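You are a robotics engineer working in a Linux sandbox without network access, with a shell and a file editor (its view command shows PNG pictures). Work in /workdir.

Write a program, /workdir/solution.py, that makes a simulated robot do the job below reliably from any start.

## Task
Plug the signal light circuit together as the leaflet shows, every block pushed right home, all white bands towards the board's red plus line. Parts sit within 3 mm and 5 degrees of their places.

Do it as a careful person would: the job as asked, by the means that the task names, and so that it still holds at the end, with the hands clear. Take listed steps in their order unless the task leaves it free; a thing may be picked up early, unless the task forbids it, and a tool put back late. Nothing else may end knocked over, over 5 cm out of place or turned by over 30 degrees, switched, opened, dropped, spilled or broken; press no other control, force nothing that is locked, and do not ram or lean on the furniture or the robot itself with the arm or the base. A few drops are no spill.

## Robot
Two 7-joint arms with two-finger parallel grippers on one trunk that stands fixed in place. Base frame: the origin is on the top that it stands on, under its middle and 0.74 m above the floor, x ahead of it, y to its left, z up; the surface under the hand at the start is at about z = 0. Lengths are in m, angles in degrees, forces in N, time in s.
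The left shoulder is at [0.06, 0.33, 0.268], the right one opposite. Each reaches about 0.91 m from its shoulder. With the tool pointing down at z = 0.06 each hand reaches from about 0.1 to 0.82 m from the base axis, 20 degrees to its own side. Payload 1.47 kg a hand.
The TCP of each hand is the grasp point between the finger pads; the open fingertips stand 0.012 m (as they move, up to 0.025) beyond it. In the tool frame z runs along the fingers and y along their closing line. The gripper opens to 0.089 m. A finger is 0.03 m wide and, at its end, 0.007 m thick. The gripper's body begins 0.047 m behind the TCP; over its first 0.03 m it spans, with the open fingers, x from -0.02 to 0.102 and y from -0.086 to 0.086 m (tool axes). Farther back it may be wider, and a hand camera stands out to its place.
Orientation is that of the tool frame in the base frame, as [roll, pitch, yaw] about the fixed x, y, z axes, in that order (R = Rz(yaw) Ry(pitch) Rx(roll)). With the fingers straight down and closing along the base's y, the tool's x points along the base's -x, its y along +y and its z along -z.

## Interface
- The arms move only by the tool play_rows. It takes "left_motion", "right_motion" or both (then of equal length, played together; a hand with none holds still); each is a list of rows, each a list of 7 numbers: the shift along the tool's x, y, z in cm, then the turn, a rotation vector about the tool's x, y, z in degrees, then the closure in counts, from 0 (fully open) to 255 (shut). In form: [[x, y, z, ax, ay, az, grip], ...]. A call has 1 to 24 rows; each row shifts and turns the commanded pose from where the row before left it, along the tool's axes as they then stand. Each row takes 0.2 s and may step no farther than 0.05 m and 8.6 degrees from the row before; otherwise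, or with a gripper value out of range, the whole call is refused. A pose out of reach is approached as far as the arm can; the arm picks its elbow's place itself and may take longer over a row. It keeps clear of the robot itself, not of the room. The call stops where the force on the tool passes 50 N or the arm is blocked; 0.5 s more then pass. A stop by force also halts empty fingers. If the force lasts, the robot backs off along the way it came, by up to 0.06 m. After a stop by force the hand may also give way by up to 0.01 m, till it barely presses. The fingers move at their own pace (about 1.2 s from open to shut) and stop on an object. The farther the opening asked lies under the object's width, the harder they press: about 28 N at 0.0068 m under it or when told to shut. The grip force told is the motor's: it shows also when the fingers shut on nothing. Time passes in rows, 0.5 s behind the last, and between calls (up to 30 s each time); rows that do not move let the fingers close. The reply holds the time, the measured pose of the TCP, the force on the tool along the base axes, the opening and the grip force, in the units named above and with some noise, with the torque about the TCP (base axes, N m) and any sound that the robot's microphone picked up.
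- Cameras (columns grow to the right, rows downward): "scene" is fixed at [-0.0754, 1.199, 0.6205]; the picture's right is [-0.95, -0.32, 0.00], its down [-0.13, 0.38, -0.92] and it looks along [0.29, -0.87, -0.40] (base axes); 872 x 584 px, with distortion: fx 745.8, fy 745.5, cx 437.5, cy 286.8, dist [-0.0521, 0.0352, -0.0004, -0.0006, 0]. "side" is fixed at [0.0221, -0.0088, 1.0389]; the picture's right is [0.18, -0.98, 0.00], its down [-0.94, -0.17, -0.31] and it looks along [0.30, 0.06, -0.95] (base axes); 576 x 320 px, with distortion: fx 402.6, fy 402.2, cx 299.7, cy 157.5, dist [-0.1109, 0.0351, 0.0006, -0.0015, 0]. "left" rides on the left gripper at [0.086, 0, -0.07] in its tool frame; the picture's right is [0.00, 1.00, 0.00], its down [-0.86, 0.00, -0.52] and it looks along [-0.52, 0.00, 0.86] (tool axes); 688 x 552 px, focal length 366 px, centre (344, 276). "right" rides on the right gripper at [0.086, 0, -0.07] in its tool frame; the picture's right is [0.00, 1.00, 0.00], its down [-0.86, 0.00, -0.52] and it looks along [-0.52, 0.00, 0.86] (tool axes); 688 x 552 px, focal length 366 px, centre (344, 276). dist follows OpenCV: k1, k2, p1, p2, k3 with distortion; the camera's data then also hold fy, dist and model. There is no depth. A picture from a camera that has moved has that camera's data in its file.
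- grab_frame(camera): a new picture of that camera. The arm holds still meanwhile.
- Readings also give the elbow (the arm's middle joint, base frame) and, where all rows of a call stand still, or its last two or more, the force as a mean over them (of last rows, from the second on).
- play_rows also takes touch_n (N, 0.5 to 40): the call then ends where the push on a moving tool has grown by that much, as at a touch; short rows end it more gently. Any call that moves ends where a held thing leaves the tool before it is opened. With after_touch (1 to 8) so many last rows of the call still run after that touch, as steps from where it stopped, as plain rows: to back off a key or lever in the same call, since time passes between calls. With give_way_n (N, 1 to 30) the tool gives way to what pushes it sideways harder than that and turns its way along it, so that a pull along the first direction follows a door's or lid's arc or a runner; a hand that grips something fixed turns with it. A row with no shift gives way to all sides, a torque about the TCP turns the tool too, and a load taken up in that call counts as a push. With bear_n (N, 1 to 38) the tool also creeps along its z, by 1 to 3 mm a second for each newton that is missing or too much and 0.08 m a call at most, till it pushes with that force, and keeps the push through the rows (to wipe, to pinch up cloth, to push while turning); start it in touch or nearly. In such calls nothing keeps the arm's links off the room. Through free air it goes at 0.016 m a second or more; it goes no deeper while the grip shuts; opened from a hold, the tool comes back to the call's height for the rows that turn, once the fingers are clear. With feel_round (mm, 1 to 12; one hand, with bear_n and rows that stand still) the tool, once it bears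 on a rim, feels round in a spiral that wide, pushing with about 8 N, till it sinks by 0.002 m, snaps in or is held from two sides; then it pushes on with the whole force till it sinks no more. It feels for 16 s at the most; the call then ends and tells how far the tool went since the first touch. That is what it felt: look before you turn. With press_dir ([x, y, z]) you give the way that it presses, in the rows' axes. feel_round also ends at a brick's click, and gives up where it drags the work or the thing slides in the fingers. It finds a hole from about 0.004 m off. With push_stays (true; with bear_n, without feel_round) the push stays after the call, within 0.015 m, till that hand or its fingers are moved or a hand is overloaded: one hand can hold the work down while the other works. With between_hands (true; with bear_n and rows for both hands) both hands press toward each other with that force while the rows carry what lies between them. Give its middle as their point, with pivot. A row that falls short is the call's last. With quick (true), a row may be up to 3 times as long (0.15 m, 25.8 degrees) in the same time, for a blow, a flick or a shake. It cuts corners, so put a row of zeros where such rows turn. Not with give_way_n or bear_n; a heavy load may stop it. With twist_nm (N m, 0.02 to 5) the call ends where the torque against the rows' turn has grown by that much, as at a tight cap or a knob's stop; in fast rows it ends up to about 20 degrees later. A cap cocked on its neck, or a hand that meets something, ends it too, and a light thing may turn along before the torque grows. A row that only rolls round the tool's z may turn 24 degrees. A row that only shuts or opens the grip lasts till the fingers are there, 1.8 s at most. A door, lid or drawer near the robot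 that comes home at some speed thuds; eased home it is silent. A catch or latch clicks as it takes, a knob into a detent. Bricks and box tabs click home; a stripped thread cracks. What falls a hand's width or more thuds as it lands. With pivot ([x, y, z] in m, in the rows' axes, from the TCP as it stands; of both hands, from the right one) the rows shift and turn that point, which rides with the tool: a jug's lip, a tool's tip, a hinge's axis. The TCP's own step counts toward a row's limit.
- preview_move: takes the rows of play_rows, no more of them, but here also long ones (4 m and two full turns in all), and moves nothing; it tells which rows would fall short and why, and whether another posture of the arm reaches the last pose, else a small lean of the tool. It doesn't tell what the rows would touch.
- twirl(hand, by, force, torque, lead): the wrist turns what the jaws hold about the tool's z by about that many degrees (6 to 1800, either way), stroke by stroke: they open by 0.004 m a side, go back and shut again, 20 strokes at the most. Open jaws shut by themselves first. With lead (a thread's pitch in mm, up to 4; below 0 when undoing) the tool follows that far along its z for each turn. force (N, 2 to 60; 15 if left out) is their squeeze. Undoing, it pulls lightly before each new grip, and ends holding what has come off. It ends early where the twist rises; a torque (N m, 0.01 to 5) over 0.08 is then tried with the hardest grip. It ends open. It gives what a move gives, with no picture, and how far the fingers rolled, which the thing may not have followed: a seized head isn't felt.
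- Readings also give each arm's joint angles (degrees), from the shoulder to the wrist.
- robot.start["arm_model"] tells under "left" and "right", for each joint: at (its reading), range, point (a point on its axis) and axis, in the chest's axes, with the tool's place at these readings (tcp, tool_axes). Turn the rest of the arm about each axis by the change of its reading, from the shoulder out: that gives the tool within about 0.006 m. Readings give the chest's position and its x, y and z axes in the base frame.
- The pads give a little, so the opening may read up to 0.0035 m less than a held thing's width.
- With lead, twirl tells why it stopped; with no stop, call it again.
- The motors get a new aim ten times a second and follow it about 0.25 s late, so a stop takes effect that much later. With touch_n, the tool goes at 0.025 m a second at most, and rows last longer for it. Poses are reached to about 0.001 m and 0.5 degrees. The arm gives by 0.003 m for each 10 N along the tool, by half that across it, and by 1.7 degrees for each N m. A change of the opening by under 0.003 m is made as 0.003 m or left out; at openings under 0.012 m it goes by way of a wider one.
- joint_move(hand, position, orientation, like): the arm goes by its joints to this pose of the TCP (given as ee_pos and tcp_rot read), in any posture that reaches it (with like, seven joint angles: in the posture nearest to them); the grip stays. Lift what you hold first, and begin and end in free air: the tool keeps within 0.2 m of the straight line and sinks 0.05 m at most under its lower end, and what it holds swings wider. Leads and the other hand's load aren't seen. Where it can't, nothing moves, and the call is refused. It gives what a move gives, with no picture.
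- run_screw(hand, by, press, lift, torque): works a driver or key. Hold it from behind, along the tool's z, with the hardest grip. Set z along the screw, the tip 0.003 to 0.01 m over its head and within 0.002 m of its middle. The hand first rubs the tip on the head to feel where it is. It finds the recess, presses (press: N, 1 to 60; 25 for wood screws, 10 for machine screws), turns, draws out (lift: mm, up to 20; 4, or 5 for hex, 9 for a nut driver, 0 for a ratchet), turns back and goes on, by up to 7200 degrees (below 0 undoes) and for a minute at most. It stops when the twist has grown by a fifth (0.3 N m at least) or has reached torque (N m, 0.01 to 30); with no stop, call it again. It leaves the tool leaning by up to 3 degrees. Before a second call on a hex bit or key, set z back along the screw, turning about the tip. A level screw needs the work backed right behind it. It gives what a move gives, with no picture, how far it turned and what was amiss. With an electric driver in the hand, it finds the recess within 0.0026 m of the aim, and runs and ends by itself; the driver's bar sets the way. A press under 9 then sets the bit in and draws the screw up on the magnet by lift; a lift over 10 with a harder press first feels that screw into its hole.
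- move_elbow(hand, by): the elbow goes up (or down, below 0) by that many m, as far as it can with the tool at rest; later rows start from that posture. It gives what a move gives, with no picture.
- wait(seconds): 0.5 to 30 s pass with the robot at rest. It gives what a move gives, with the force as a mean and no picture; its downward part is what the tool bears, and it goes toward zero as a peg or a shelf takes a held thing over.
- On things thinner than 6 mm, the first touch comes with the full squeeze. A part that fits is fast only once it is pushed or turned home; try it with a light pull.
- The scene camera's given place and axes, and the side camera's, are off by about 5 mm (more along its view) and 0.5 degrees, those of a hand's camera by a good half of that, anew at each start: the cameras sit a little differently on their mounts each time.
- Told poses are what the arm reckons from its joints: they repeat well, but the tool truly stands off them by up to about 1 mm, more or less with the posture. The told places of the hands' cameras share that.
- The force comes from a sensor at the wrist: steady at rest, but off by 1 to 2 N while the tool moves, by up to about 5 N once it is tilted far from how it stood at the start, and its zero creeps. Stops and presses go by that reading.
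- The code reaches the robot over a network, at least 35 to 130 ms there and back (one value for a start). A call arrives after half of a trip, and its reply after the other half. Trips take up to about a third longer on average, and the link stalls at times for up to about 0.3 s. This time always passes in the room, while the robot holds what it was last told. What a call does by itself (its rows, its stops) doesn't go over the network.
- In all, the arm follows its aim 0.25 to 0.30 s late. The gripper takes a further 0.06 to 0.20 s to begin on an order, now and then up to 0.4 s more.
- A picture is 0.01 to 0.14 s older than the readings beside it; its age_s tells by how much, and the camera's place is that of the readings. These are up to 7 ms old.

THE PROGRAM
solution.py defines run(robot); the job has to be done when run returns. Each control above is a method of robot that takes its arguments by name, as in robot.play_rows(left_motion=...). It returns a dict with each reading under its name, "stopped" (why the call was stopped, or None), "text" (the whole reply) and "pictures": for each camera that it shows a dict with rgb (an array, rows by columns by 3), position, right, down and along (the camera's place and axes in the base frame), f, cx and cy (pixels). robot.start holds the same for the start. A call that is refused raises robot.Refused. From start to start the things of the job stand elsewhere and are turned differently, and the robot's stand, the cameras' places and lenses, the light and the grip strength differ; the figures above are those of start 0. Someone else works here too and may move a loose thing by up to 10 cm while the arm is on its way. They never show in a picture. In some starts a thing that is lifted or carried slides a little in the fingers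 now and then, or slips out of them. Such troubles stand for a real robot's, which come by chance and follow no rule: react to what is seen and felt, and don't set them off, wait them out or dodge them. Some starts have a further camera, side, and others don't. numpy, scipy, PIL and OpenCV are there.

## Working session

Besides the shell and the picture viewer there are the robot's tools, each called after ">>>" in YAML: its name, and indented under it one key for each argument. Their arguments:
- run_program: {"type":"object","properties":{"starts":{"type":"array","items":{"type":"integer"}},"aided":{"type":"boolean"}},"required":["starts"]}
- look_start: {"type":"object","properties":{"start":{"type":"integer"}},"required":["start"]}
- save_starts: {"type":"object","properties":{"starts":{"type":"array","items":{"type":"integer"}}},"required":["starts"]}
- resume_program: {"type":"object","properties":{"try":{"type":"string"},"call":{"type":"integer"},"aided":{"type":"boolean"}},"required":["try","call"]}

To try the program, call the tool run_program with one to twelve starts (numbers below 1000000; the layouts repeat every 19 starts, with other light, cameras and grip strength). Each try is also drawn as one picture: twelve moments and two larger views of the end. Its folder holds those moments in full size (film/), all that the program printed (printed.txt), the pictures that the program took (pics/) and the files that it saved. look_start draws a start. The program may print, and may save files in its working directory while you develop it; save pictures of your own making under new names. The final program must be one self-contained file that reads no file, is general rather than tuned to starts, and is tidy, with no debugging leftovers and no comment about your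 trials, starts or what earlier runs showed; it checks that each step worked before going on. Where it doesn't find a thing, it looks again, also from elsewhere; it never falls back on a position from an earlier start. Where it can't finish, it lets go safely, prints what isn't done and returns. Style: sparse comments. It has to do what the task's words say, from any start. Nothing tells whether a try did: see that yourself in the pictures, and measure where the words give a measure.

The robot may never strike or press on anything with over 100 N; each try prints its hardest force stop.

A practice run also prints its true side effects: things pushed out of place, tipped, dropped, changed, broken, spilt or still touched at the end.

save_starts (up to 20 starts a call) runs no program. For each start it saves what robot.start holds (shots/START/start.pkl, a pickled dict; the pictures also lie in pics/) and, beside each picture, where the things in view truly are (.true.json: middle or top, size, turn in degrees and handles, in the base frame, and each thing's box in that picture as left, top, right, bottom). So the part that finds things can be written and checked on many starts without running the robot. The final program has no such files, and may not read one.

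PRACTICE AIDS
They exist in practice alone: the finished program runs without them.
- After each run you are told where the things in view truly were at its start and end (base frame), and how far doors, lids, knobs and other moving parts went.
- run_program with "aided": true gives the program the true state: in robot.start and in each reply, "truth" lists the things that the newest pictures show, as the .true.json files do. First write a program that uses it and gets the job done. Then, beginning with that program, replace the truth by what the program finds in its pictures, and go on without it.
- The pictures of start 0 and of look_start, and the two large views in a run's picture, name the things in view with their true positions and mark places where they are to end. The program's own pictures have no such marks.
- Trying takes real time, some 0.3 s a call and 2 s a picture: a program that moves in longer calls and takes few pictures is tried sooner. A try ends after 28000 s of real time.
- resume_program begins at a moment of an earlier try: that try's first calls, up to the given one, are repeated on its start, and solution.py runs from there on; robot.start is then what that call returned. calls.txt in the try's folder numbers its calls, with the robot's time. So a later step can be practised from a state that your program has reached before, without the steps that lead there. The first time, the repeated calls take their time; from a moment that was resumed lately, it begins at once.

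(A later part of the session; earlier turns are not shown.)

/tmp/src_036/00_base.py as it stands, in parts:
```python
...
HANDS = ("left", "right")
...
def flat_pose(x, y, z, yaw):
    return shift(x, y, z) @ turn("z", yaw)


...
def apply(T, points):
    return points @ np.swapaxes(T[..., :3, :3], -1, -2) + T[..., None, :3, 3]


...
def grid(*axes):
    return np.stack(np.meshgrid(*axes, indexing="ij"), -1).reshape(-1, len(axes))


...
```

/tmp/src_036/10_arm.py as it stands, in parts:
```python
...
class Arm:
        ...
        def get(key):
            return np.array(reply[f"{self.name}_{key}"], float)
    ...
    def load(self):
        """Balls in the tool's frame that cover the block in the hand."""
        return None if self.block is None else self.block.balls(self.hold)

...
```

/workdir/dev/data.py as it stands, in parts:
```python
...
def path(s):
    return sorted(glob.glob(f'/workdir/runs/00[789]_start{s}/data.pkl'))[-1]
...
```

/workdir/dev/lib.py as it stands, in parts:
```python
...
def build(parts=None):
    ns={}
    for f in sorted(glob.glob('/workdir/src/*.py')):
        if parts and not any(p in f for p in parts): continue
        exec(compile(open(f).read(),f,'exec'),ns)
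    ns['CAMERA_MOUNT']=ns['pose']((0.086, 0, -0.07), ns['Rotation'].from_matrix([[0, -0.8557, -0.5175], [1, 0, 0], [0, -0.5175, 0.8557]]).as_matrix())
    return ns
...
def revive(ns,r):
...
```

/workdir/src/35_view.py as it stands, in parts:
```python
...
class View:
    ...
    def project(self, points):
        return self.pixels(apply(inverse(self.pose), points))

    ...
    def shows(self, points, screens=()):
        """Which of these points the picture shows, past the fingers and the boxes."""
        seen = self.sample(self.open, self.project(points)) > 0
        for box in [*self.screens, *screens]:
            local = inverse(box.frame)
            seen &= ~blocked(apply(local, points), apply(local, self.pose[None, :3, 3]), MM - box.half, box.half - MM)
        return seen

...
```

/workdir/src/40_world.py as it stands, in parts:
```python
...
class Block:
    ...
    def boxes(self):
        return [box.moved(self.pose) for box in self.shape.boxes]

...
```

>>> save_starts:
  starts: [1900,1919,1938,1957,1976,1995,2014,2033,2052,2071,2090,2109,2128,2147,2166,2185,2204,2223,2242,2261]

```text
shots/1900: start.pkl, pics/000_scene.true.json, pics/000_right.true.json, pics/000_left.true.json, pics/000_side.true.json
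shots/1919: start.pkl, pics/000_scene.true.json, pics/000_right.true.json, pics/000_left.true.json, pics/000_side.true.json
shots/1938: start.pkl, pics/000_scene.true.json, pics/000_right.true.json, pics/000_left.true.json, pics/000_side.true.json
shots/1957: start.pkl, pics/000_scene.true.json, pics/000_right.true.json, pics/000_left.true.json, pics/000_side.true.json
shots/1976: start.pkl, pics/000_scene.true.json, pics/000_right.true.json, pics/000_left.true.json, pics/000_side.true.json
shots/1995: start.pkl, pics/000_scene.true.json, pics/000_right.true.json, pics/000_left.true.json, pics/000_side.true.json
shots/2014: start.pkl, pics/000_scene.true.json, pics/000_right.true.json, pics/000_left.true.json, pics/000_side.true.json
shots/2033: start.pkl, pics/000_scene.true.json, pics/000_right.true.json, pics/000_left.true.json, pics/000_side.true.json
shots/2052: start.pkl, pics/000_scene.true.json, pics/000_right.true.json, pics/000_left.true.json, pics/000_side.true.json
shots/2071: start.pkl, pics/000_scene.true.json, pics/000_right.true.json, pics/000_left.true.json, pics/000_side.true.json
shots/2090: start.pkl, pics/000_scene.true.json, pics/000_right.true.json, pics/000_left.true.json, pics/000_side.true.json
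shots/2109: start.pkl, pics/000_scene.true.json, pics/000_right.true.json, pics/000_left.true.json, pics/000_side.true.json
shots/2128: start.pkl, pics/000_scene.true.json, pics/000_right.true.json, pics/000_left.true.json, pics/000_side.true.json
shots/2147: start.pkl, pics/000_scene.true.json, pics/000_right.true.json, pics/000_left.true.json, pics/000_side.true.json
shots/2166: start.pkl, pics/000_scene.true.json, pics/000_right.true.json, pics/000_left.true.json, pics/000_side.true.json
shots/2185: start.pkl, pics/000_scene.true.json, pics/000_right.true.json, pics/000_left.true.json, pics/000_side.true.json
shots/2204: start.pkl, pics/000_scene.true.json, pics/000_right.true.json, pics/000_left.true.json, pics/000_side.true.json
shots/2223: start.pkl, pics/000_scene.true.json, pics/000_right.true.json, pics/000_left.true.json, pics/000_side.true.json
shots/2242: start.pkl, pics/000_scene.true.json, pics/000_right.true.json, pics/000_left.true.json, pics/000_side.true.json
shots/2261: start.pkl, pics/000_scene.true.json, pics/000_right.true.json, pics/000_left.true.json, pics/000_side.true.json
```

```bash
cd /workdir; cat > dev/v_sheet.py <<'E'
import sys,cv2,numpy as np
S=sys.argv[1:]
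ims=[]
for s in S:
    for h in ('left','right'):
        im=cv2.resize(cv2.imread(f'/workdir/shots/{s}/pics/000_{h}.png'),(206,166),interpolation=cv2.INTER_AREA)
        cv2.putText(im,s+h[0],(2,12),0,0.4,(0,255,255),1); ims.append(im)
while len(ims)%8: ims.append(0*ims[0])
cv2.imwrite('/tmp/m.png',np.vstack([np.hstack(ims[k:k+8]) for k in range(0,len(ims),8)]))
E
python3 dev/v_sheet.py $(seq 1900 19 2261); du -sh shots; df -h /workdir | tail -1
```

```text
240M	shots
/dev/vda        252G  9.1G   73G  12% /
```

View /tmp/m.png

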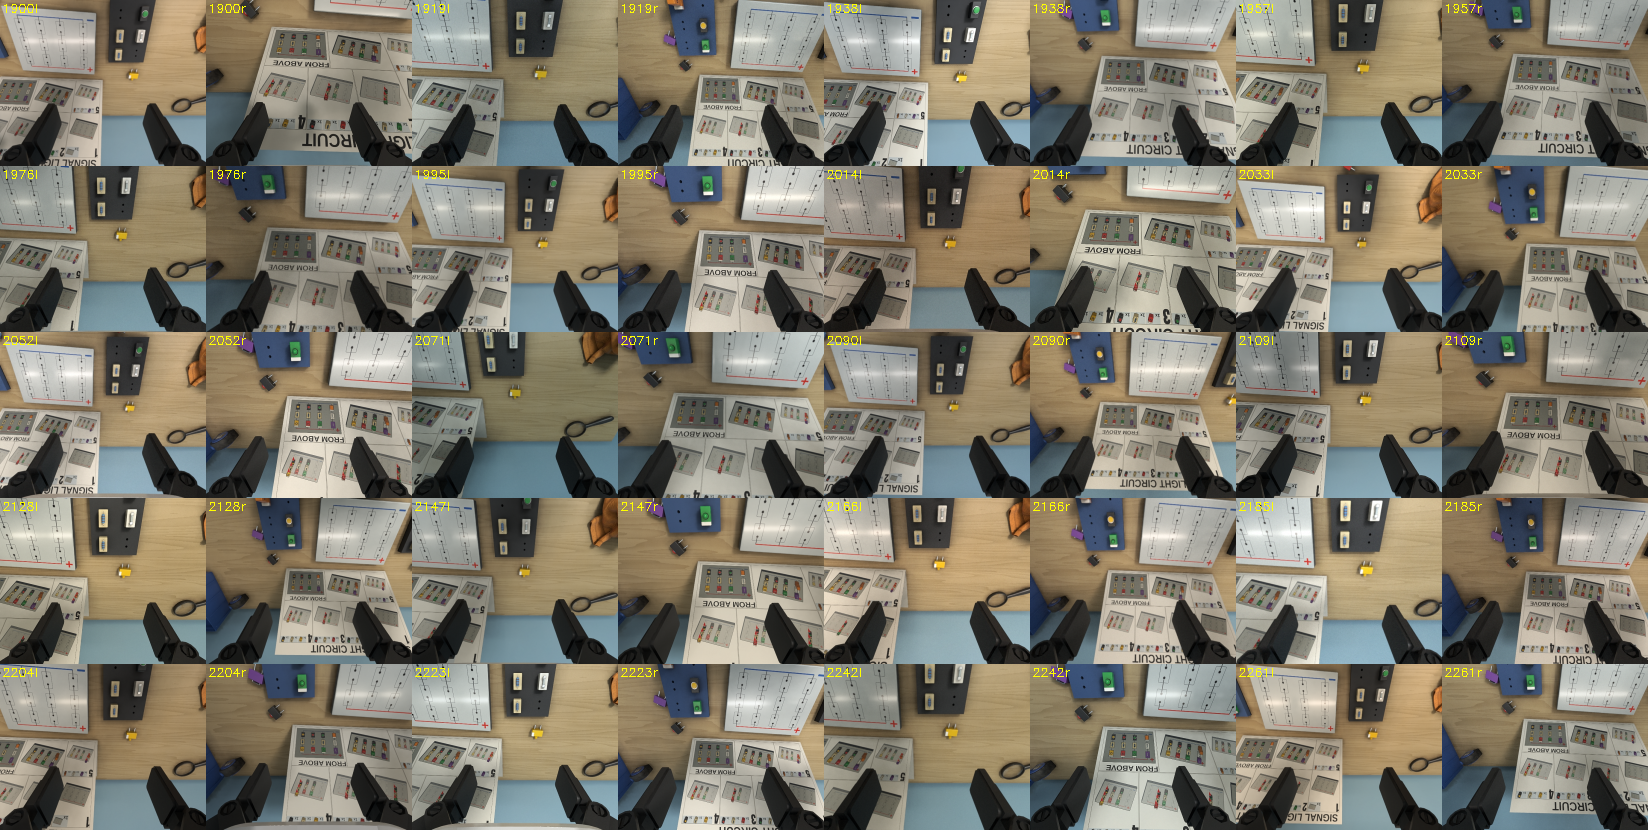

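```bash
cd /workdir; export OMP_NUM_THREADS=1; cat > dev/t_gain.py <<'E'
import sys,os; sys.path.insert(0,'/workdir/dev')
from lib import *
np.set_printoptions(linewidth=200,precision=2,suppress=True)
ns=build(); globals().update(ns)
for run in sys.argv[1:]:
    R=[]
    with open(glob.glob(f'/workdir/runs/{run}*/views.pkl')[0],'rb') as f:
        for k in range(60 if '151' not in run else 20): R.append(pickle.load(f))
    board=R[15]['fixtures'].get('board',flat_pose(0.235,0.07,0.028,-90))
    blank=apply(board,grid((-0.061,0.005,0.066),np.linspace(-0.07,0.07,15),[0]))
    for h in HANDS:
        out=[]
        for r in R:
            if r['hand']!=h: continue
            v,w,a=revive(ns,r); s=v.shows(blank,[b for k in w.blocks for b in k.boxes()])
            if s.sum()<15: continue
            g=np.median(v.picture[tuple(v.project(blank[s]).astype(int).T[::-1])],0)
            out.append('%d:%.2f/%d/%.2f'%(r['i'],g[0]/g[1],g[1],g[2]/g[1]))
        print(run,h,' '.join(out[:22]))
E
python3 dev/t_gain.py 036_start151 028_start138 021_start108 027_start127 036_start156
```

```text
036_start151 left 0:0.82/166/1.05 1:0.82/169/1.04 3:0.80/150/1.04 8:0.82/181/1.04 9:0.81/163/1.05 12:0.80/152/1.05 13:0.81/165/1.05
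036_start151 right 4:1.02/133/0.95 7:1.01/141/0.94 14:1.01/156/0.94 15:1.01/165/0.94 19:1.02/148/0.95
028_start138 left 0:0.98/175/0.94 1:0.99/180/0.93 2:0.97/143/0.94 3:0.97/155/0.93 8:0.99/149/0.93 9:0.98/143/0.93 10:0.99/162/0.93 18:0.97/156/0.92 21:0.99/145/0.93 22:0.98/159/0.93 23:0.97/159/0.94 24:0.98/163/0.93 25:0.99/158/0.93 27:0.99/166/0.93 28:0.99/168/0.93 33:0.97/142/0.92 36:0.98/150/0.94 37:0.98/134/0.93 38:0.98/141/0.93 39:1.00/162/0.94 40:1.00/157/0.92 44:1.00/142/0.94
028_start138 right 4:0.87/161/1.03 7:0.87/177/1.03 11:0.87/175/1.04 12:0.87/169/1.04 13:0.88/161/1.04 14:0.87/146/1.05 17:0.87/180/1.03 19:0.88/170/1.04 29:0.88/139/1.04 30:0.86/167/1.02 32:0.88/188/1.03 34:0.88/163/1.03 42:0.88/153/1.02 43:0.87/157/1.01 54:0.89/163/1.02 57:0.89/180/1.04 59:0.89/167/1.03
021_start108 left 0:1.00/170/0.97 1:1.00/206/0.97 3:0.99/161/0.98 8:0.98/156/0.97 9:0.99/180/0.97 10:0.98/165/0.97 17:0.97/157/0.97 18:0.99/140/0.97 19:0.99/161/0.97 25:0.99/173/0.97 27:0.99/160/0.96 28:0.99/150/0.97 29:1.00/149/0.97 31:0.99/169/0.97 32:1.01/171/0.97 37:0.99/144/0.97 38:1.00/142/0.96 48:0.99/163/0.96 49:0.99/197/0.96 51:0.99/156/0.96
021_start108 right 4:0.89/179/1.00 7:0.90/178/1.00 11:0.89/174/0.99 12:0.90/172/1.00 13:0.89/158/0.99 15:0.88/162/0.99 16:0.88/151/1.01 21:0.89/188/0.99 22:0.89/176/0.99 34:0.90/154/0.99 35:0.90/169/0.99 41:0.90/172/0.98 43:0.90/178/0.99 44:0.90/173/0.99 45:0.89/180/0.99 46:0.91/176/0.99 47:0.90/190/0.99 52:0.91/149/0.97 55:0.91/163/0.99 56:0.89/147/0.98 57:0.89/162/0.98 59:0.89/181/0.98
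027_start127 left 0:1.01/214/0.94 1:1.00/254/0.98 3:0.99/217/0.94 8:0.99/210/0.94 9:0.99/212/0.94 10:0.99/229/0.93 17:0.98/191/0.93 18:0.99/202/0.94 19:0.99/193/0.94 25:0.99/209/0.93 27:1.00/224/0.94 28:0.98/187/0.94 29:1.01/184/0.92 31:0.98/199/0.93 32:0.99/187/0.94 37:1.01/211/0.95 38:1.01/195/0.93 40:1.00/214/0.93 41:1.00/233/0.93 43:0.99/211/0.94 48:1.01/195/0.94 49:1.00/189/0.93
027_start127 right 4:1.02/151/0.93 7:1.02/170/0.93 11:1.02/134/0.93 12:1.03/158/0.93 13:1.02/155/0.93 15:1.03/140/0.94 16:1.01/139/0.92 21:1.03/157/0.93 22:1.03/154/0.93 34:1.03/148/0.92 35:1.02/153/0.90 44:1.04/140/0.94 47:1.05/145/0.92 54:1.04/140/0.93 55:1.02/172/0.91 58:1.04/119/0.90 59:1.02/129/0.91
036_start156 left 0:1.03/126/0.94 1:1.03/147/0.94 3:1.02/128/0.95 8:1.02/129/0.95 9:1.02/127/0.94 10:1.01/129/0.94 17:1.02/147/0.95 21:1.01/106/0.94 22:1.02/120/0.94 23:1.02/130/0.94 26:1.01/124/0.96 37:1.02/123/0.93 39:1.03/136/0.93 40:1.03/110/0.95 41:1.03/116/0.93 43:1.02/123/0.95 44:1.04/114/0.93 49:1.02/133/0.93 51:1.03/116/0.93 52:1.04/111/0.94 53:1.04/103/0.95 55:1.03/117/0.93
036_start156 right 4:1.00/152/0.97 7:1.01/173/0.97 11:1.00/151/0.96 12:1.00/153/0.97 13:0.99/172/0.96 16:1.00/178/0.96 18:1.00/168/0.96 19:0.99/157/0.96 20:1.00/162/0.97 28:0.99/153/0.95 30:1.00/172/0.97 31:0.99/156/0.96 32:1.00/137/0.96 45:1.00/144/0.96 59:1.00/154/0.95
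```

```bash
cd /workdir && ls && ls dev src && cat dev/build.sh && wc -l src/*.py && free -m
```

```text
dev
pics
runs
shots
solution.py
src
start0
dev:
blocks0.pkl
blocks1.pkl
blocks10.pkl
blocks11.pkl
blocks12.pkl
blocks13.pkl
blocks14.pkl
blocks15.pkl
blocks16.pkl
blocks17.pkl
blocks18.pkl
blocks2.pkl
blocks3.pkl
blocks4.pkl
blocks5.pkl
blocks6.pkl
blocks7.pkl
blocks8.pkl
blocks9.pkl
build.sh
data.py
e1.py
e2.py
e3.py
e4.py
e5.py
e6.py
e7.py
e8.py
endz.py
explore_base.py
find_all.sh
grid.py
hold_set.py
hook.py
lib.py
list.py
mont.py
p_self.py
seg.sh
show.sh
t_again.py
t_board.py
t_cand.py
t_cand2.py
t_cast.py
t_dbg.py
t_dbg2.py
t_dbg3.py
t_expo.py
t_feet.py
t_find.py
t_gain.py
t_grip.py
t_hold.py
t_job.py
t_plan.py
t_probe.py
t_seat.py
t_self.py
t_stand.py
t_stand2.py
t_survey.py
t_tight.py
v_again.py
v_board.py
v_hold.py
v_sheet.py
v_tmp.py

src:
00_base.py
10_arm.py
20_motion.py
30_shapes.py
35_view.py
40_world.py
50_grips.py
60_job.py
#!/bin/bash
# build.sh [dev]
cd /workdir; cat src/*.py > solution.py
if [ "$1" = dev ]; then cat dev/hook.py >> solution.py; fi
python3 -c "import ast;ast.parse(open('/workdir/solution.py').read())" && (python3 -m pyflakes solution.py 2>/dev/null; true)
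  102 src/00_base.py
  229 src/10_arm.py
  207 src/20_motion.py
  158 src/30_shapes.py
  225 src/35_view.py
  351 src/40_world.py
  225 src/50_grips.py
  366 src/60_job.py
 1863 total
               total        used        free      shared  buff/cache   available
Mem:            3984         362        3161          13         700        3622
Swap:              0           0           0
```

```bash
cd /workdir && cat src/00_base.py src/10_arm.py src/20_motion.py
```

```text
"""Plugs the signal light circuit together.

Blocks that stand in a rack are taken from above. Blocks that lie on their side are
taken by their ends and passed to the other hand, which then holds them upright.
"""
import itertools
import math
from collections import namedtuple
from functools import cached_property

import cv2
import numpy as np
from scipy.optimize import least_squares
from scipy.spatial.transform import Rotation

HANDS = ("left", "right")
OTHER = {"left": "right", "right": "left"}
SIDE = {"left": 1.0, "right": -1.0}
MM = 0.001


# ---------------------------------------------------------------- poses

def unit(v):
    v = np.asarray(v, float)
    return v / np.linalg.norm(v, axis=-1, keepdims=True)


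def pose(position=(0, 0, 0), axes=None):
    T = np.eye(4)
    T[:3, 3] = position
    if axes is not None:
        T[:3, :3] = axes
    return T


def shift(x=0.0, y=0.0, z=0.0):
    return pose((x, y, z))


def turn(axis, degrees):
    return pose(axes=Rotation.from_euler(axis, degrees, degrees=True).as_matrix())


def flat_pose(x, y, z, yaw):
    return shift(x, y, z) @ turn("z", yaw)


def twist(v):
    """Poses from rows of a shift (m) and a rotation vector (rad)."""
    v = np.asarray(v, float)
    T = np.zeros(v.shape[:-1] + (4, 4))
    T[..., :3, :3] = Rotation.from_rotvec(v[..., 3:]).as_matrix()
    T[..., :3, 3] = v[..., :3]
    T[..., 3, 3] = 1
    return T


def inverse(T):
    return np.linalg.inv(T)


def apply(T, points):
    return points @ np.swapaxes(T[..., :3, :3], -1, -2) + T[..., None, :3, 3]


def rotvec(R):
    return Rotation.from_matrix(R).as_rotvec()


def gap(A, B):
    """Distance (m) and angle (degrees) between two poses."""
    angle = np.linalg.norm(rotvec(A[:3, :3].T @ B[:3, :3]))
    return np.linalg.norm(A[:3, 3] - B[:3, 3]), math.degrees(angle)


def grid(*axes):
    return np.stack(np.meshgrid(*axes, indexing="ij"), -1).reshape(-1, len(axes))


class Box:
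    def __init__(self, frame, low, high):
        low, high = np.asarray(low, float), np.asarray(high, float)
        self.frame = frame @ pose((low + high) / 2)
        self.half = (high - low) / 2

    def distance(self, points):
        d = np.abs((points - self.frame[:3, 3]) @ self.frame[:3, :3]) - self.half
        return np.linalg.norm(np.maximum(d, 0), axis=-1) + np.minimum(d.max(-1), 0)

    def moved(self, T):
        return Box(T @ self.frame, -self.half, self.half)

    def corners(self):
        return apply(self.frame, grid(*[(-h, h) for h in self.half]))

    def skin(self, step):
        points = grid(*[np.linspace(-h, h, max(2, int(2 * h / step) + 2)) for h in self.half])
        return apply(self.frame, points[(np.abs(points) > self.half - 1e-9).any(1)])


TOOL_DOWN = pose(axes=np.diag([-1.0, 1.0, -1.0]))


# ---------------------------------------------------------------- the arms

FULL_WIDTH = 0.088

# Walls and shelf, each as near as the robot may stand to them.
ROOM = [Box(pose(), (-1, -1, -0.1), (1, 1, 0)),
        Box(pose(), (0.63, -1, 0), (1, 1, 1)),
        Box(pose(), (-1, -1, 0), (1, -0.60, 1)),
        Box(pose(), (0.34, -1, 0.605), (1, 1, 1))]
STAND = [Box(pose(), (-0.05, -0.05, 0), (0.05, 0.05, 0.05)),
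         Box(pose(), (-0.12, -0.028, 0.05), (0.076, 0.028, 0.109)),
         Box(shift(z=0.1) @ turn("y", -15), (-0.02, -0.02, 0), (0.02, 0.02, 0.8)),
         Box(pose(), (-0.3, -0.06, 0.8), (0.09, 0.06, 1.2))]
FEET = [Box(flat_pose(0.06, side * 0.33, 0, yaw), (-r, -0.42 * r, 0), (r, 0.42 * r, high))
        for side in (-1, 1) for yaw in (0, 45, 90, 135) for r, high in ((0.064, 0.012), (0.047, 0.2))]


class Trouble(Exception):
    """A step did not work, and things may no longer be where they were."""


class NoWay(Trouble):
    """A step cannot go on as planned, but nothing has been disturbed."""


def tip_depth(width):
    """How far the fingertips stand beyond the TCP; the fingers swing on 55 mm links."""
    return math.sqrt(0.055 ** 2 - (width / 2 - 0.009) ** 2) - 0.030


def gripper_boxes(width):
    w, tip = width / 2, tip_depth(width)
    boxes = []
    for half_turn in (0, 180):
        F = turn("z", half_turn)
        boxes += [Box(F, (-0.0155, w, tip - 0.041), (0.0155, w + 0.007, tip)),
                  Box(F, (-0.009, w, tip - 0.045), (0.009, w + 0.0115, tip - 0.007)),
                  Box(F, (-0.016, w + 0.003, tip - 0.075), (0.016, w + 0.021, tip - 0.035)),
                  Box(F, (-0.008, w, tip - 0.075), (0.008, w + 0.033, tip - 0.045)),
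                  Box(F, (-0.008, w, tip - 0.100), (0.008, 0.057 + 0.7 * w, tip - 0.060))]
    return boxes + [Box(pose(), (-0.029, -0.055, -0.09), (0.029, 0.055, -0.045)),
                    Box(pose(), (-0.037, -0.052, -0.16), (0.037, 0.052, -0.09)),
                    Box(pose(), (-0.059, -0.017, -0.12), (-0.03, 0.017, -0.08)),
                    Box(pose(), (0.03, -0.006, -0.125), (0.09, 0.006, -0.085)),
                    Box(pose(), (0.08, -0.013, -0.098), (0.113, 0.013, -0.064))]


def gripper_balls(width):
    w, tip = width / 2, tip_depth(width)
    balls = [(0.097, 0, -0.081, 0.020), (0.062, 0, -0.105, 0.016), (-0.043, 0, -0.1, 0.027),
             (0, 0, -0.165, 0.050)]
    for s in (-1, 1):
        balls += [(s * 0.008, t * (w + 0.005), tip - z, 0.010) for t in (-1, 1) for z in (0.008, 0.026)]
        balls += [(0, s * (w + 0.012), tip - 0.045, 0.017), (0, s * (0.043 + 0.7 * w), tip - 0.075, 0.017),
                  (0, s * 0.027, -0.072, 0.033), (0, s * 0.018, -0.122, 0.040)]
    return np.array(balls)


class Arm:
    """Kinematics, bulk and present state of one arm."""

    def __init__(self, name, start):
        model, chest = start["arm_model"][name], np.array(start["chest position"])
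        self.name = name
        self.zero = np.radians(model["at"])
        self.limits = np.radians(model["range"])
        self.points, self.axes = np.array(model["point"]) + chest, unit(model["axis"])
        self.home = pose(np.array(model["tcp"]) + chest,
                         Rotation.from_matrix(np.array(model["tool_axes"]).T).as_matrix())
        self.skew = np.cross(np.eye(3), self.axes[:, None])
        self.links, self.balls = self.bulk()
        self.camera_error, self.gains = pose(), np.ones(3)
        self.closure = 0
        self.block = self.grip = self.hold = None
        self.read(start)
        self.aim = self.pose
        camera = start["pictures"][name]
        axes = Rotation.from_matrix(np.array([camera[key] for key in ("right", "down", "along")]).T).as_matrix()
        self.mount = inverse(self.pose) @ pose(camera["position"], axes)

    def read(self, reply):
        def get(key):
            return np.array(reply[f"{self.name}_{key}"], float)
        self.pose = pose(get("ee_pos"), Rotation.from_euler("xyz", get("tcp_rot"), degrees=True).as_matrix())
        self.q = np.radians(get("joint angles"))
        self.width, self.force = float(get("gripper_width")), get("contact_force")

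    @property
    def load(self):
        """Balls in the tool's frame that cover the block in the hand."""
        return None if self.block is None else self.block.balls(self.hold)

    def held_boxes(self):
        return [] if self.block is None else [box.moved(self.pose @ self.hold) for box in self.block.shape.boxes]

    def bulk(self):
        """Balls that cover the links, placed as the arm stands at the start."""
        shoulder, elbow, wrist, flange = self.points[[1, 3, 4, 6]]
        a2, a4, a6 = self.axes[[1, 3, 5]] * SIDE[self.name] * np.array([[-1], [1], [1]])
        up, along = unit(self.points[2] - shoulder), self.home[:3, 2]
        fore = self.axes[4] * np.sign(self.axes[4] @ (wrist - elbow))
        knee, knuckle = wrist - fore * ((wrist - elbow) @ fore), flange - 0.097 * along
        rows = [(0, shoulder - (0, 0, h), r) for h, r in ((0.245, 0.073), (0.205, 0.073), (0.17, 0.072), (0.135, 0.065),
                                                          (0.10, 0.058), (0.065, 0.060), (0.03, 0.066), (0, 0.068))]
        rows += [(1, shoulder, 0.050), (1, shoulder + 0.05 * a2, 0.046)]
        rows += [(2, shoulder + a * a2 + b * up, 0.047)
                 for a, b in ((0.095, 0), (0.095, 0.06), (0.09, 0.12), (0.04, 0.125), (0, 0.135), (0, 0.19))]
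        rows += [(3, (elbow + shoulder + 0.19 * up) / 2, 0.046), (3, elbow, 0.050)]
        rows += [(4, elbow + 0.07 * a4, 0.048)]
        rows += [(4, knee + a * a4 + b * fore, 0.047) for a, b in ((0.07, 0.03), (0.04, 0.08), (0, 0.12), (0, 0.17))]
        rows += [(5, wrist + a * a6 - b * fore, 0.041) for a, b in ((0.025, 0.115), (0.05, 0.06), (0.05, 0), (0, 0))]
        rows += [(6, (wrist + knuckle) / 2, 0.043), (6, knuckle, 0.043), (6, knuckle + 0.045 * along, 0.042)]
        return np.array([r[0] for r in rows]), np.array([[*r[1], r[2]] for r in rows])

    def frames(self, Q):
        angle = (Q - self.zero)[..., None, None]
        joint = np.tile(np.eye(4), Q.shape + (1, 1))
        joint[..., :3, :3] += np.sin(angle) * self.skew + (1 - np.cos(angle)) * (self.skew @ self.skew)
        joint[..., :3, 3] = self.points - np.einsum("njab,jb->nja", joint[..., :3, :3], self.points)
        frames = np.tile(np.eye(4), (len(Q), 8, 1, 1))
        for j in range(7):
            frames[:, j + 1] = frames[:, j] @ joint[:, j]
        return frames

    def tool(self, Q):
        return self.frames(Q)[:, 7] @ self.home

    def solve(self, goal, seeds, steps=40):
        """Joint angles near the seeds that reach the goal, and which of them do."""
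        Q, margin = seeds.copy(), np.radians([8, 8, 8, 3, 8, 8, 7])
        low, high = self.limits[:, 0] + margin, self.limits[:, 1] - margin
        free = np.ones(Q.shape)
        for _ in range(steps):
            F = self.frames(Q)
            T = F[:, 7] @ self.home
            error = np.hstack([goal[..., :3, 3] - T[:, :3, 3],
                               0.3 * rotvec(goal[..., :3, :3] @ T[:, :3, :3].transpose(0, 2, 1))])
            done = np.abs(error).max(1) < 1e-4
            if done.all():
                break
            axes = np.einsum("njab,jb->nja", F[:, :7, :3, :3], self.axes)
            points = np.einsum("njab,jb->nja", F[:, :7, :3, :3], self.points) + F[:, :7, :3, 3]
            J = np.concatenate([np.cross(axes, T[:, None, :3, 3] - points), 0.3 * axes], 2)
            Jf = J * free[..., None]
            step = (Jf @ np.linalg.solve(J.transpose(0, 2, 1) @ Jf + 2e-4 * np.eye(6), error[..., None]))[..., 0]
            Q += step * np.minimum(1, 0.4 / (np.abs(step).max(1, keepdims=True) + 1e-9))
            free = np.where((Q < low) | (Q > high), 0.02, 1.0)
            Q = np.clip(Q, low, high)
        return Q, done

    def within(self, Q):
        return np.clip(Q, self.limits[:, 0] + 0.15, self.limits[:, 1] - 0.15)

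    def legs(self, q):
        """Ends of ever shorter parts of the straight joint move to q that keep the tool near a straight line."""
        t = np.linspace(0, 1, 15)[:, None]
        for share in (1, 0.6, 0.45, 0.3):
            end = q if share == 1 else self.q + share * (q - self.q)
            tips = self.tool(self.q + t * (end - self.q))[:, :3, 3]
            bow = np.linalg.norm(tips - tips[0] - t * (tips[-1] - tips[0]), axis=1).max()
            if share == 0.3 or bow < 0.15 and tips[:, 2].min() > min(tips[0, 2], tips[-1, 2]) - 0.035:
                yield end

    def seeds(self, goal):
        wrist = goal[:3, 3] - 0.25 * goal[:3, 2] - self.points[0]
        heading = math.atan2(wrist[1], wrist[0]) * self.axes[0, 2]
        rows = [(heading - swing, 0.0, swing, 2.3, roll, bend, spin)
                for swing in (0, -0.45, 0.45, -0.9, 0.9)
                for roll, bend in ((0, 1.0), (1.2, 0.9), (-1.2, 0.9))
                for spin in (-2.2, 0, 2.2)]
        return np.vstack([rows, self.q])

    def steady(self, Q):
        """Which postures have the wrist ahead of the shoulder; others may not be taken up as asked."""
        F = self.frames(Q)
        wrist = apply(F[:, 5], self.points[None, 4])[:, 0] - self.points[0]
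        ahead = F[:, 1, :3, :3] @ np.cross(self.axes[1], (0, 0, 1))
        return (wrist * ahead).sum(1) > 0.06

    def strain(self, Q):
        """How far postures are from an easy one, with the elbow up and every joint well inside its range."""
        room = np.minimum(Q - self.limits[:, 0], self.limits[:, 1] - Q)
        return (0.5 * Q[:, 2] ** 2 + 0.15 * Q[:, 4] ** 2 + 0.2 * Q[:, 1] ** 2
                + 3 * (np.maximum(0, 0.4 - room) ** 2).sum(1) + 4 * np.maximum(0, 0.45 - Q[:, 5]) ** 2)

    def body(self, Q, width=None, load=None):
        """Centres (per posture) and radii of all balls, and the link that each belongs to."""
        F = self.frames(Q)
        hand = gripper_balls(self.width if width is None else width)
        if load is not None:
            hand = np.vstack([hand, load])
        arm = apply(F[:, self.links], self.balls[:, None, :3])[:, :, 0]
        return (np.concatenate([arm, apply(F[:, 7] @ self.home, hand[:, :3])], 1),
                np.r_[self.balls[:, 3], hand[:, 3]], np.r_[self.links, np.full(len(hand), 7)])

    def clearance(self, Q, boxes, other=None, width=None, load=None, fingers=True):
        """The least gap of each posture to the boxes, to the other arm's balls and to the arm itself."""
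        centres, radii, links = self.body(Q, width, load)
        bulky = (links >= 2) & (fingers | (radii > 0.018))
        least = np.min([(box.distance(centres[:, bulky]) - radii[bulky]).min(1) for box in boxes], 0)
        if other is not None:
            least = np.minimum(least, ball_gap(centres[:, links >= 2], radii[links >= 2], other[0], other[1]))
        for outer, inner in ((links >= 5, links <= 2), (links == 7, links == 4)):
            own = ball_gap(centres[:, outer], radii[outer], centres[:, inner], radii[inner])
            least = np.minimum(least, own)
        return least


def box_gaps(tools, parts, boxes):
    """For each tool pose, the gap from each of the tool's parts to the nearest box, by separating axes."""
    halves, sizes = np.array([box.half for box in boxes])[:, None], np.array([part.half for part in parts])
    relative = inverse(np.array([box.frame for box in boxes])) @ tools[:, None]
    R, centres = relative[..., :3, :3], apply(relative, np.array([part.frame[:3, 3] for part in parts]))
    theirs = np.abs(centres) - halves - sizes @ np.abs(R).swapaxes(-1, -2)
    ours = np.abs(centres @ R) - sizes - halves @ np.abs(R)
    return np.maximum(theirs, ours).max(-1).min(1)


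def gripper_gap(tools, width, boxes):
    """The gripper's least gap to the boxes, with a further margin round all but the fingers."""
    margins = np.array([0, 0, 2, 2, 2] * 2 + [5] * 5) * MM
    return (box_gaps(tools, gripper_boxes(width), boxes) - margins).min(1)


def ball_gap(a, ra, b, rb):
    square = (a ** 2).sum(-1)[:, :, None] + (b ** 2).sum(-1)[:, None] - 2 * a @ b.transpose(0, 2, 1)
    return (np.sqrt(np.maximum(square, 0)) - ra[:, None] - rb).min((1, 2))


# ---------------------------------------------------------------- moving

FOLDED = np.array([0, -0.6, 0, 2.45, 0, 1.25, 0])
# Hands travel above all that may stand on the table, wherever it has got to.
CLUTTER = Box(pose(), (-1, -1, 0), (1, 1, 0.074))
TRAVEL_HEIGHT = 0.098
Way = namedtuple("Way", "cost poses postures")


class Mover:
    """Moves the arms clear of the room, of each other and of the boxes that obstacles() gives."""

    def __init__(self, robot, obstacles):
        self.robot, self.obstacles = robot, obstacles
        self.arms = {name: Arm(name, robot.start) for name in HANDS}
        self.random = np.random.default_rng(0)
        self.text = ""

    def other(self, arm):
        return self.arms[OTHER[arm.name]]

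    def note(self, reply):
        self.text = reply["text"]
        for arm in self.arms.values():
            arm.read(reply)
        return reply["stopped"]

    def rest(self):
        self.note(self.robot.wait(seconds=0.5))

    def play(self, arm, rows, **options):
        rows = [[float(v) for v in row] + [arm.closure] for row in rows]
        return self.note(self.robot.play_rows(**{arm.name + "_motion": rows}, **options))

    def set_width(self, arm, width):
        arm.closure = 255 if width <= 0 else int(np.clip(round((0.0893 - width) / 0.000352), 0, 255))
        self.play(arm, [np.zeros(6)])

    def slide(self, arm, goal, step=0.03, **options):
        """Go straight to the goal. Returns whether the tool got there."""
        begin = arm.aim
        distance, angle = gap(begin, goal)
        count = max(1, math.ceil(distance / step), math.ceil(angle / 8))
        move, spin = (goal[:3, 3] - begin[:3, 3]) / count, rotvec(begin[:3, :3].T @ goal[:3, :3]) / count
        rows = [np.r_[100 * move @ begin[:3, :3] @ Rotation.from_rotvec(spin * k).as_matrix(), np.degrees(spin)]
                for k in range(count)]
        stopped = None
        while rows and not stopped:
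            stopped, rows = self.play(arm, rows[:24], **options), rows[24:]
        if stopped and "row's line" in stopped and distance > 0:
            way = unit(move)
            arm.aim = pose(begin[:3, 3] + way * ((arm.pose[:3, 3] - begin[:3, 3]) @ way), goal[:3, :3])
        elif stopped or "short by" in self.text:
            arm.aim = arm.pose
        else:
            arm.aim = goal
        return arm.aim is goal

    def must_slide(self, arm, goal, step=0.03, **options):
        if self.slide(arm, goal, step, **options):
            return
        if "short by" in self.text:
            raise NoWay(f"the {arm.name} hand's goal is out of reach")
        raise Trouble(f"the {arm.name} hand met something")

    def rise(self, arm, goal, **options):
        """Go up to the goal; where the robot's own foot is in the way, up and away from it."""
        if not self.slide(arm, goal, 0.015, **options) and "robot's body" in self.text:
            foot = min((each.points[0] for each in self.arms.values()), key=lambda p: abs(p[1] - goal[1, 3]))
            self.slide(arm, pose(0.04 * unit((goal[:3, 3] - foot) * (1, 1, 0))) @ goal, 0.01, touch_n=10)
        return arm.pose[2, 3] > goal[2, 3] - 0.01

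    def bulk_of(self, arm):
        return arm.body(arm.q[None], load=arm.load)

    def foot_of(self, arm):
        return arm.balls[None, arm.links == 0, :3], arm.balls[arm.links == 0, 3]

    def boxes(self):
        return ROOM + STAND + self.obstacles()

    def postures(self, arm, goal, boxes, other=None, width=None, load=None, least=0.008):
        """Postures that reach the goal clear of everything, best first, with their costs."""
        Q, done = arm.solve(goal, arm.seeds(goal))
        Q = Q[done]
        if not len(Q):
            return Q, np.zeros(0)
        clear = arm.clearance(Q, boxes, other, width, load)
        cost = arm.strain(Q) + 30 * np.maximum(0, 0.035 - clear) + 0.03 * np.abs(Q - arm.q).max(1)
        order = [i for i in np.argsort(cost) if clear[i] > least]
        return Q[order], cost[order]

    def reach(self, arm, poses, width, load=None):
        """The cost and postures of the easiest way to slide through these poses, or None."""
        boxes, foot = self.boxes(), self.foot_of(self.other(arm))
        Q, cost = self.postures(arm, poses[0], boxes, foot, width, load)
        chain, cost = [Q[:8]], cost[:8]
        for goal in poses[1:]:
            if np.isfinite(cost).any():
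                Q, done = arm.solve(goal, chain[-1])
                done &= arm.clearance(Q, boxes, foot, width, fingers=False) > 0.004
                done &= np.abs(Q - chain[-1]).max(1) < 0.7
                chain, cost = chain + [Q], np.where(done, cost + 0.6 / len(poses[1:]) * arm.strain(Q), np.inf)
        if np.isfinite(cost).any():
            return Way(cost.min(), poses, [Q[cost.argmin()] for Q in chain])
        return None

    def route(self, arm, goal):
        """Postures between which straight joint moves are free, or None."""
        boxes, other = self.boxes() + [CLUTTER], self.bulk_of(self.other(arm))

        def clear(Q):
            return arm.clearance(Q, boxes, other, load=arm.load)

        def free(a, b):
            Q = np.linspace(a, b, int(np.abs(b - a).max() / 0.05) + 3)
            gaps = clear(Q)
            run = np.r_[0, np.cumsum(np.linalg.norm(np.diff(arm.tool(Q)[:, :3, 3], axis=0), axis=1))]
            need = np.minimum(0.018, np.minimum(gaps[0] + 0.1 * run, gaps[-1] + 0.1 * (run[-1] - run)) - 0.003)
            return bool((gaps > need).all())

        if free(arm.q, goal):
            return [goal]
        ends = np.array([arm.q, goal])
        raised, done = arm.solve(shift(z=0.07) @ arm.tool(ends), ends)
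        mix = self.random.random((150, 1))
        vias = ends[0] + mix * (ends[1] - ends[0])
        vias[:, 1:6] += self.random.random((150, 1)) * (FOLDED - vias)[:, 1:6]
        vias += self.random.normal(size=vias.shape) * np.linspace(0.05, 0.5, 150)[:, None]
        vias = arm.within(vias)
        vias = np.vstack([raised[done & (clear(raised) > 0.003)], vias[arm.steady(vias) & (clear(vias) > 0.03)]])
        length = np.linalg.norm(vias[:, None] - ends, axis=2).sum(1)
        first, last = [], []
        for via in vias[np.argsort(length)][:70]:
            out, back = free(arm.q, via), free(via, goal)
            if out and back:
                return [via, goal]
            first += [via] * out
            last += [via] * back
        pairs = sorted(itertools.product(first, last), key=lambda p: np.abs(p[0] - p[1]).sum())
        return next(([a, b, goal] for a, b in pairs[:100] if free(a, b)), None)

    def travel(self, arm, goal, q):
        """Go by the joints to a pose in free air. Returns whether there was a way."""
        way = self.route(arm, q)
        for _ in range(10):
            for end in arm.legs(way[0]) if way else ():
                if self.swing(arm, goal if end is q else arm.tool(end[None])[0], end):
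                    break
            else:
                return False
            if end is q:
                return True
            if np.abs(arm.q - end).max() > 0.06:
                way = self.route(arm, q)
            elif end is way[0]:
                way = way[1:]
        return False

    def swing(self, arm, goal, q):
        try:
            stopped = self.note(self.robot.joint_move(
                hand=arm.name, position=goal[:3, 3].tolist(), like=np.degrees(q).tolist(),
                orientation=Rotation.from_matrix(goal[:3, :3]).as_euler("xyz", degrees=True).tolist()))
        except self.robot.Refused:
            return False
        arm.aim = arm.pose if stopped else goal
        if stopped:
            raise Trouble(stopped.split(";")[0])
        return True

    def make_room(self, arm, Q, wanted=0.05):
        """Fold the other arm back, by as little as will do, out of the way of these postures."""
        other = self.other(arm)
        centres, radii, links = arm.body(np.array(Q), load=arm.load)
        centres, radii = centres[:, links > 0].reshape(1, -1, 3), np.tile(radii[links > 0], len(Q))

        def room(P):
            theirs, sizes, parts = other.body(P, load=other.load)
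            return ball_gap(theirs[:, parts > 1], sizes[parts > 1], centres, radii)

        if room(other.q[None])[0] > wanted:
            return
        rests = np.radians(self.random.uniform((-90, -50, -10, 35, -5, 40, 0), (50, -5, 10, 150, 5, 115, 0), (900, 7)))
        rests[:, 6] = other.q[6]
        rests = other.within(rests[other.steady(rests)])
        boxes = self.boxes() + [CLUTTER.moved(shift(z=0.08))]
        rests = rests[other.clearance(rests, boxes, self.bulk_of(arm), load=other.load) > 0.03]
        cost = np.linalg.norm(rests - other.q, axis=1) + 60 * np.maximum(0, wanted + 0.04 - room(rests))
        for q in rests[np.argsort(cost)[:4]]:
            if self.travel(other, other.tool(q[None])[0], q):
                return

    def visit(self, arm, goal, q=None, then=()):
        """Travel to the goal, with the other arm clear of it and of the postures that follow."""
        options = [] if q is None else [q]
        options += list(self.postures(arm, goal, self.boxes(), self.foot_of(self.other(arm)), load=arm.load)[0][:3])
        for q in options:
            self.make_room(arm, [q, *then])
            if self.travel(arm, goal, q):
                return
            self.make_room(arm, np.linspace(arm.q, q, 5), 0.08)
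            if self.travel(arm, goal, q):
                return
        raise NoWay(f"the {arm.name} arm found no way")
```

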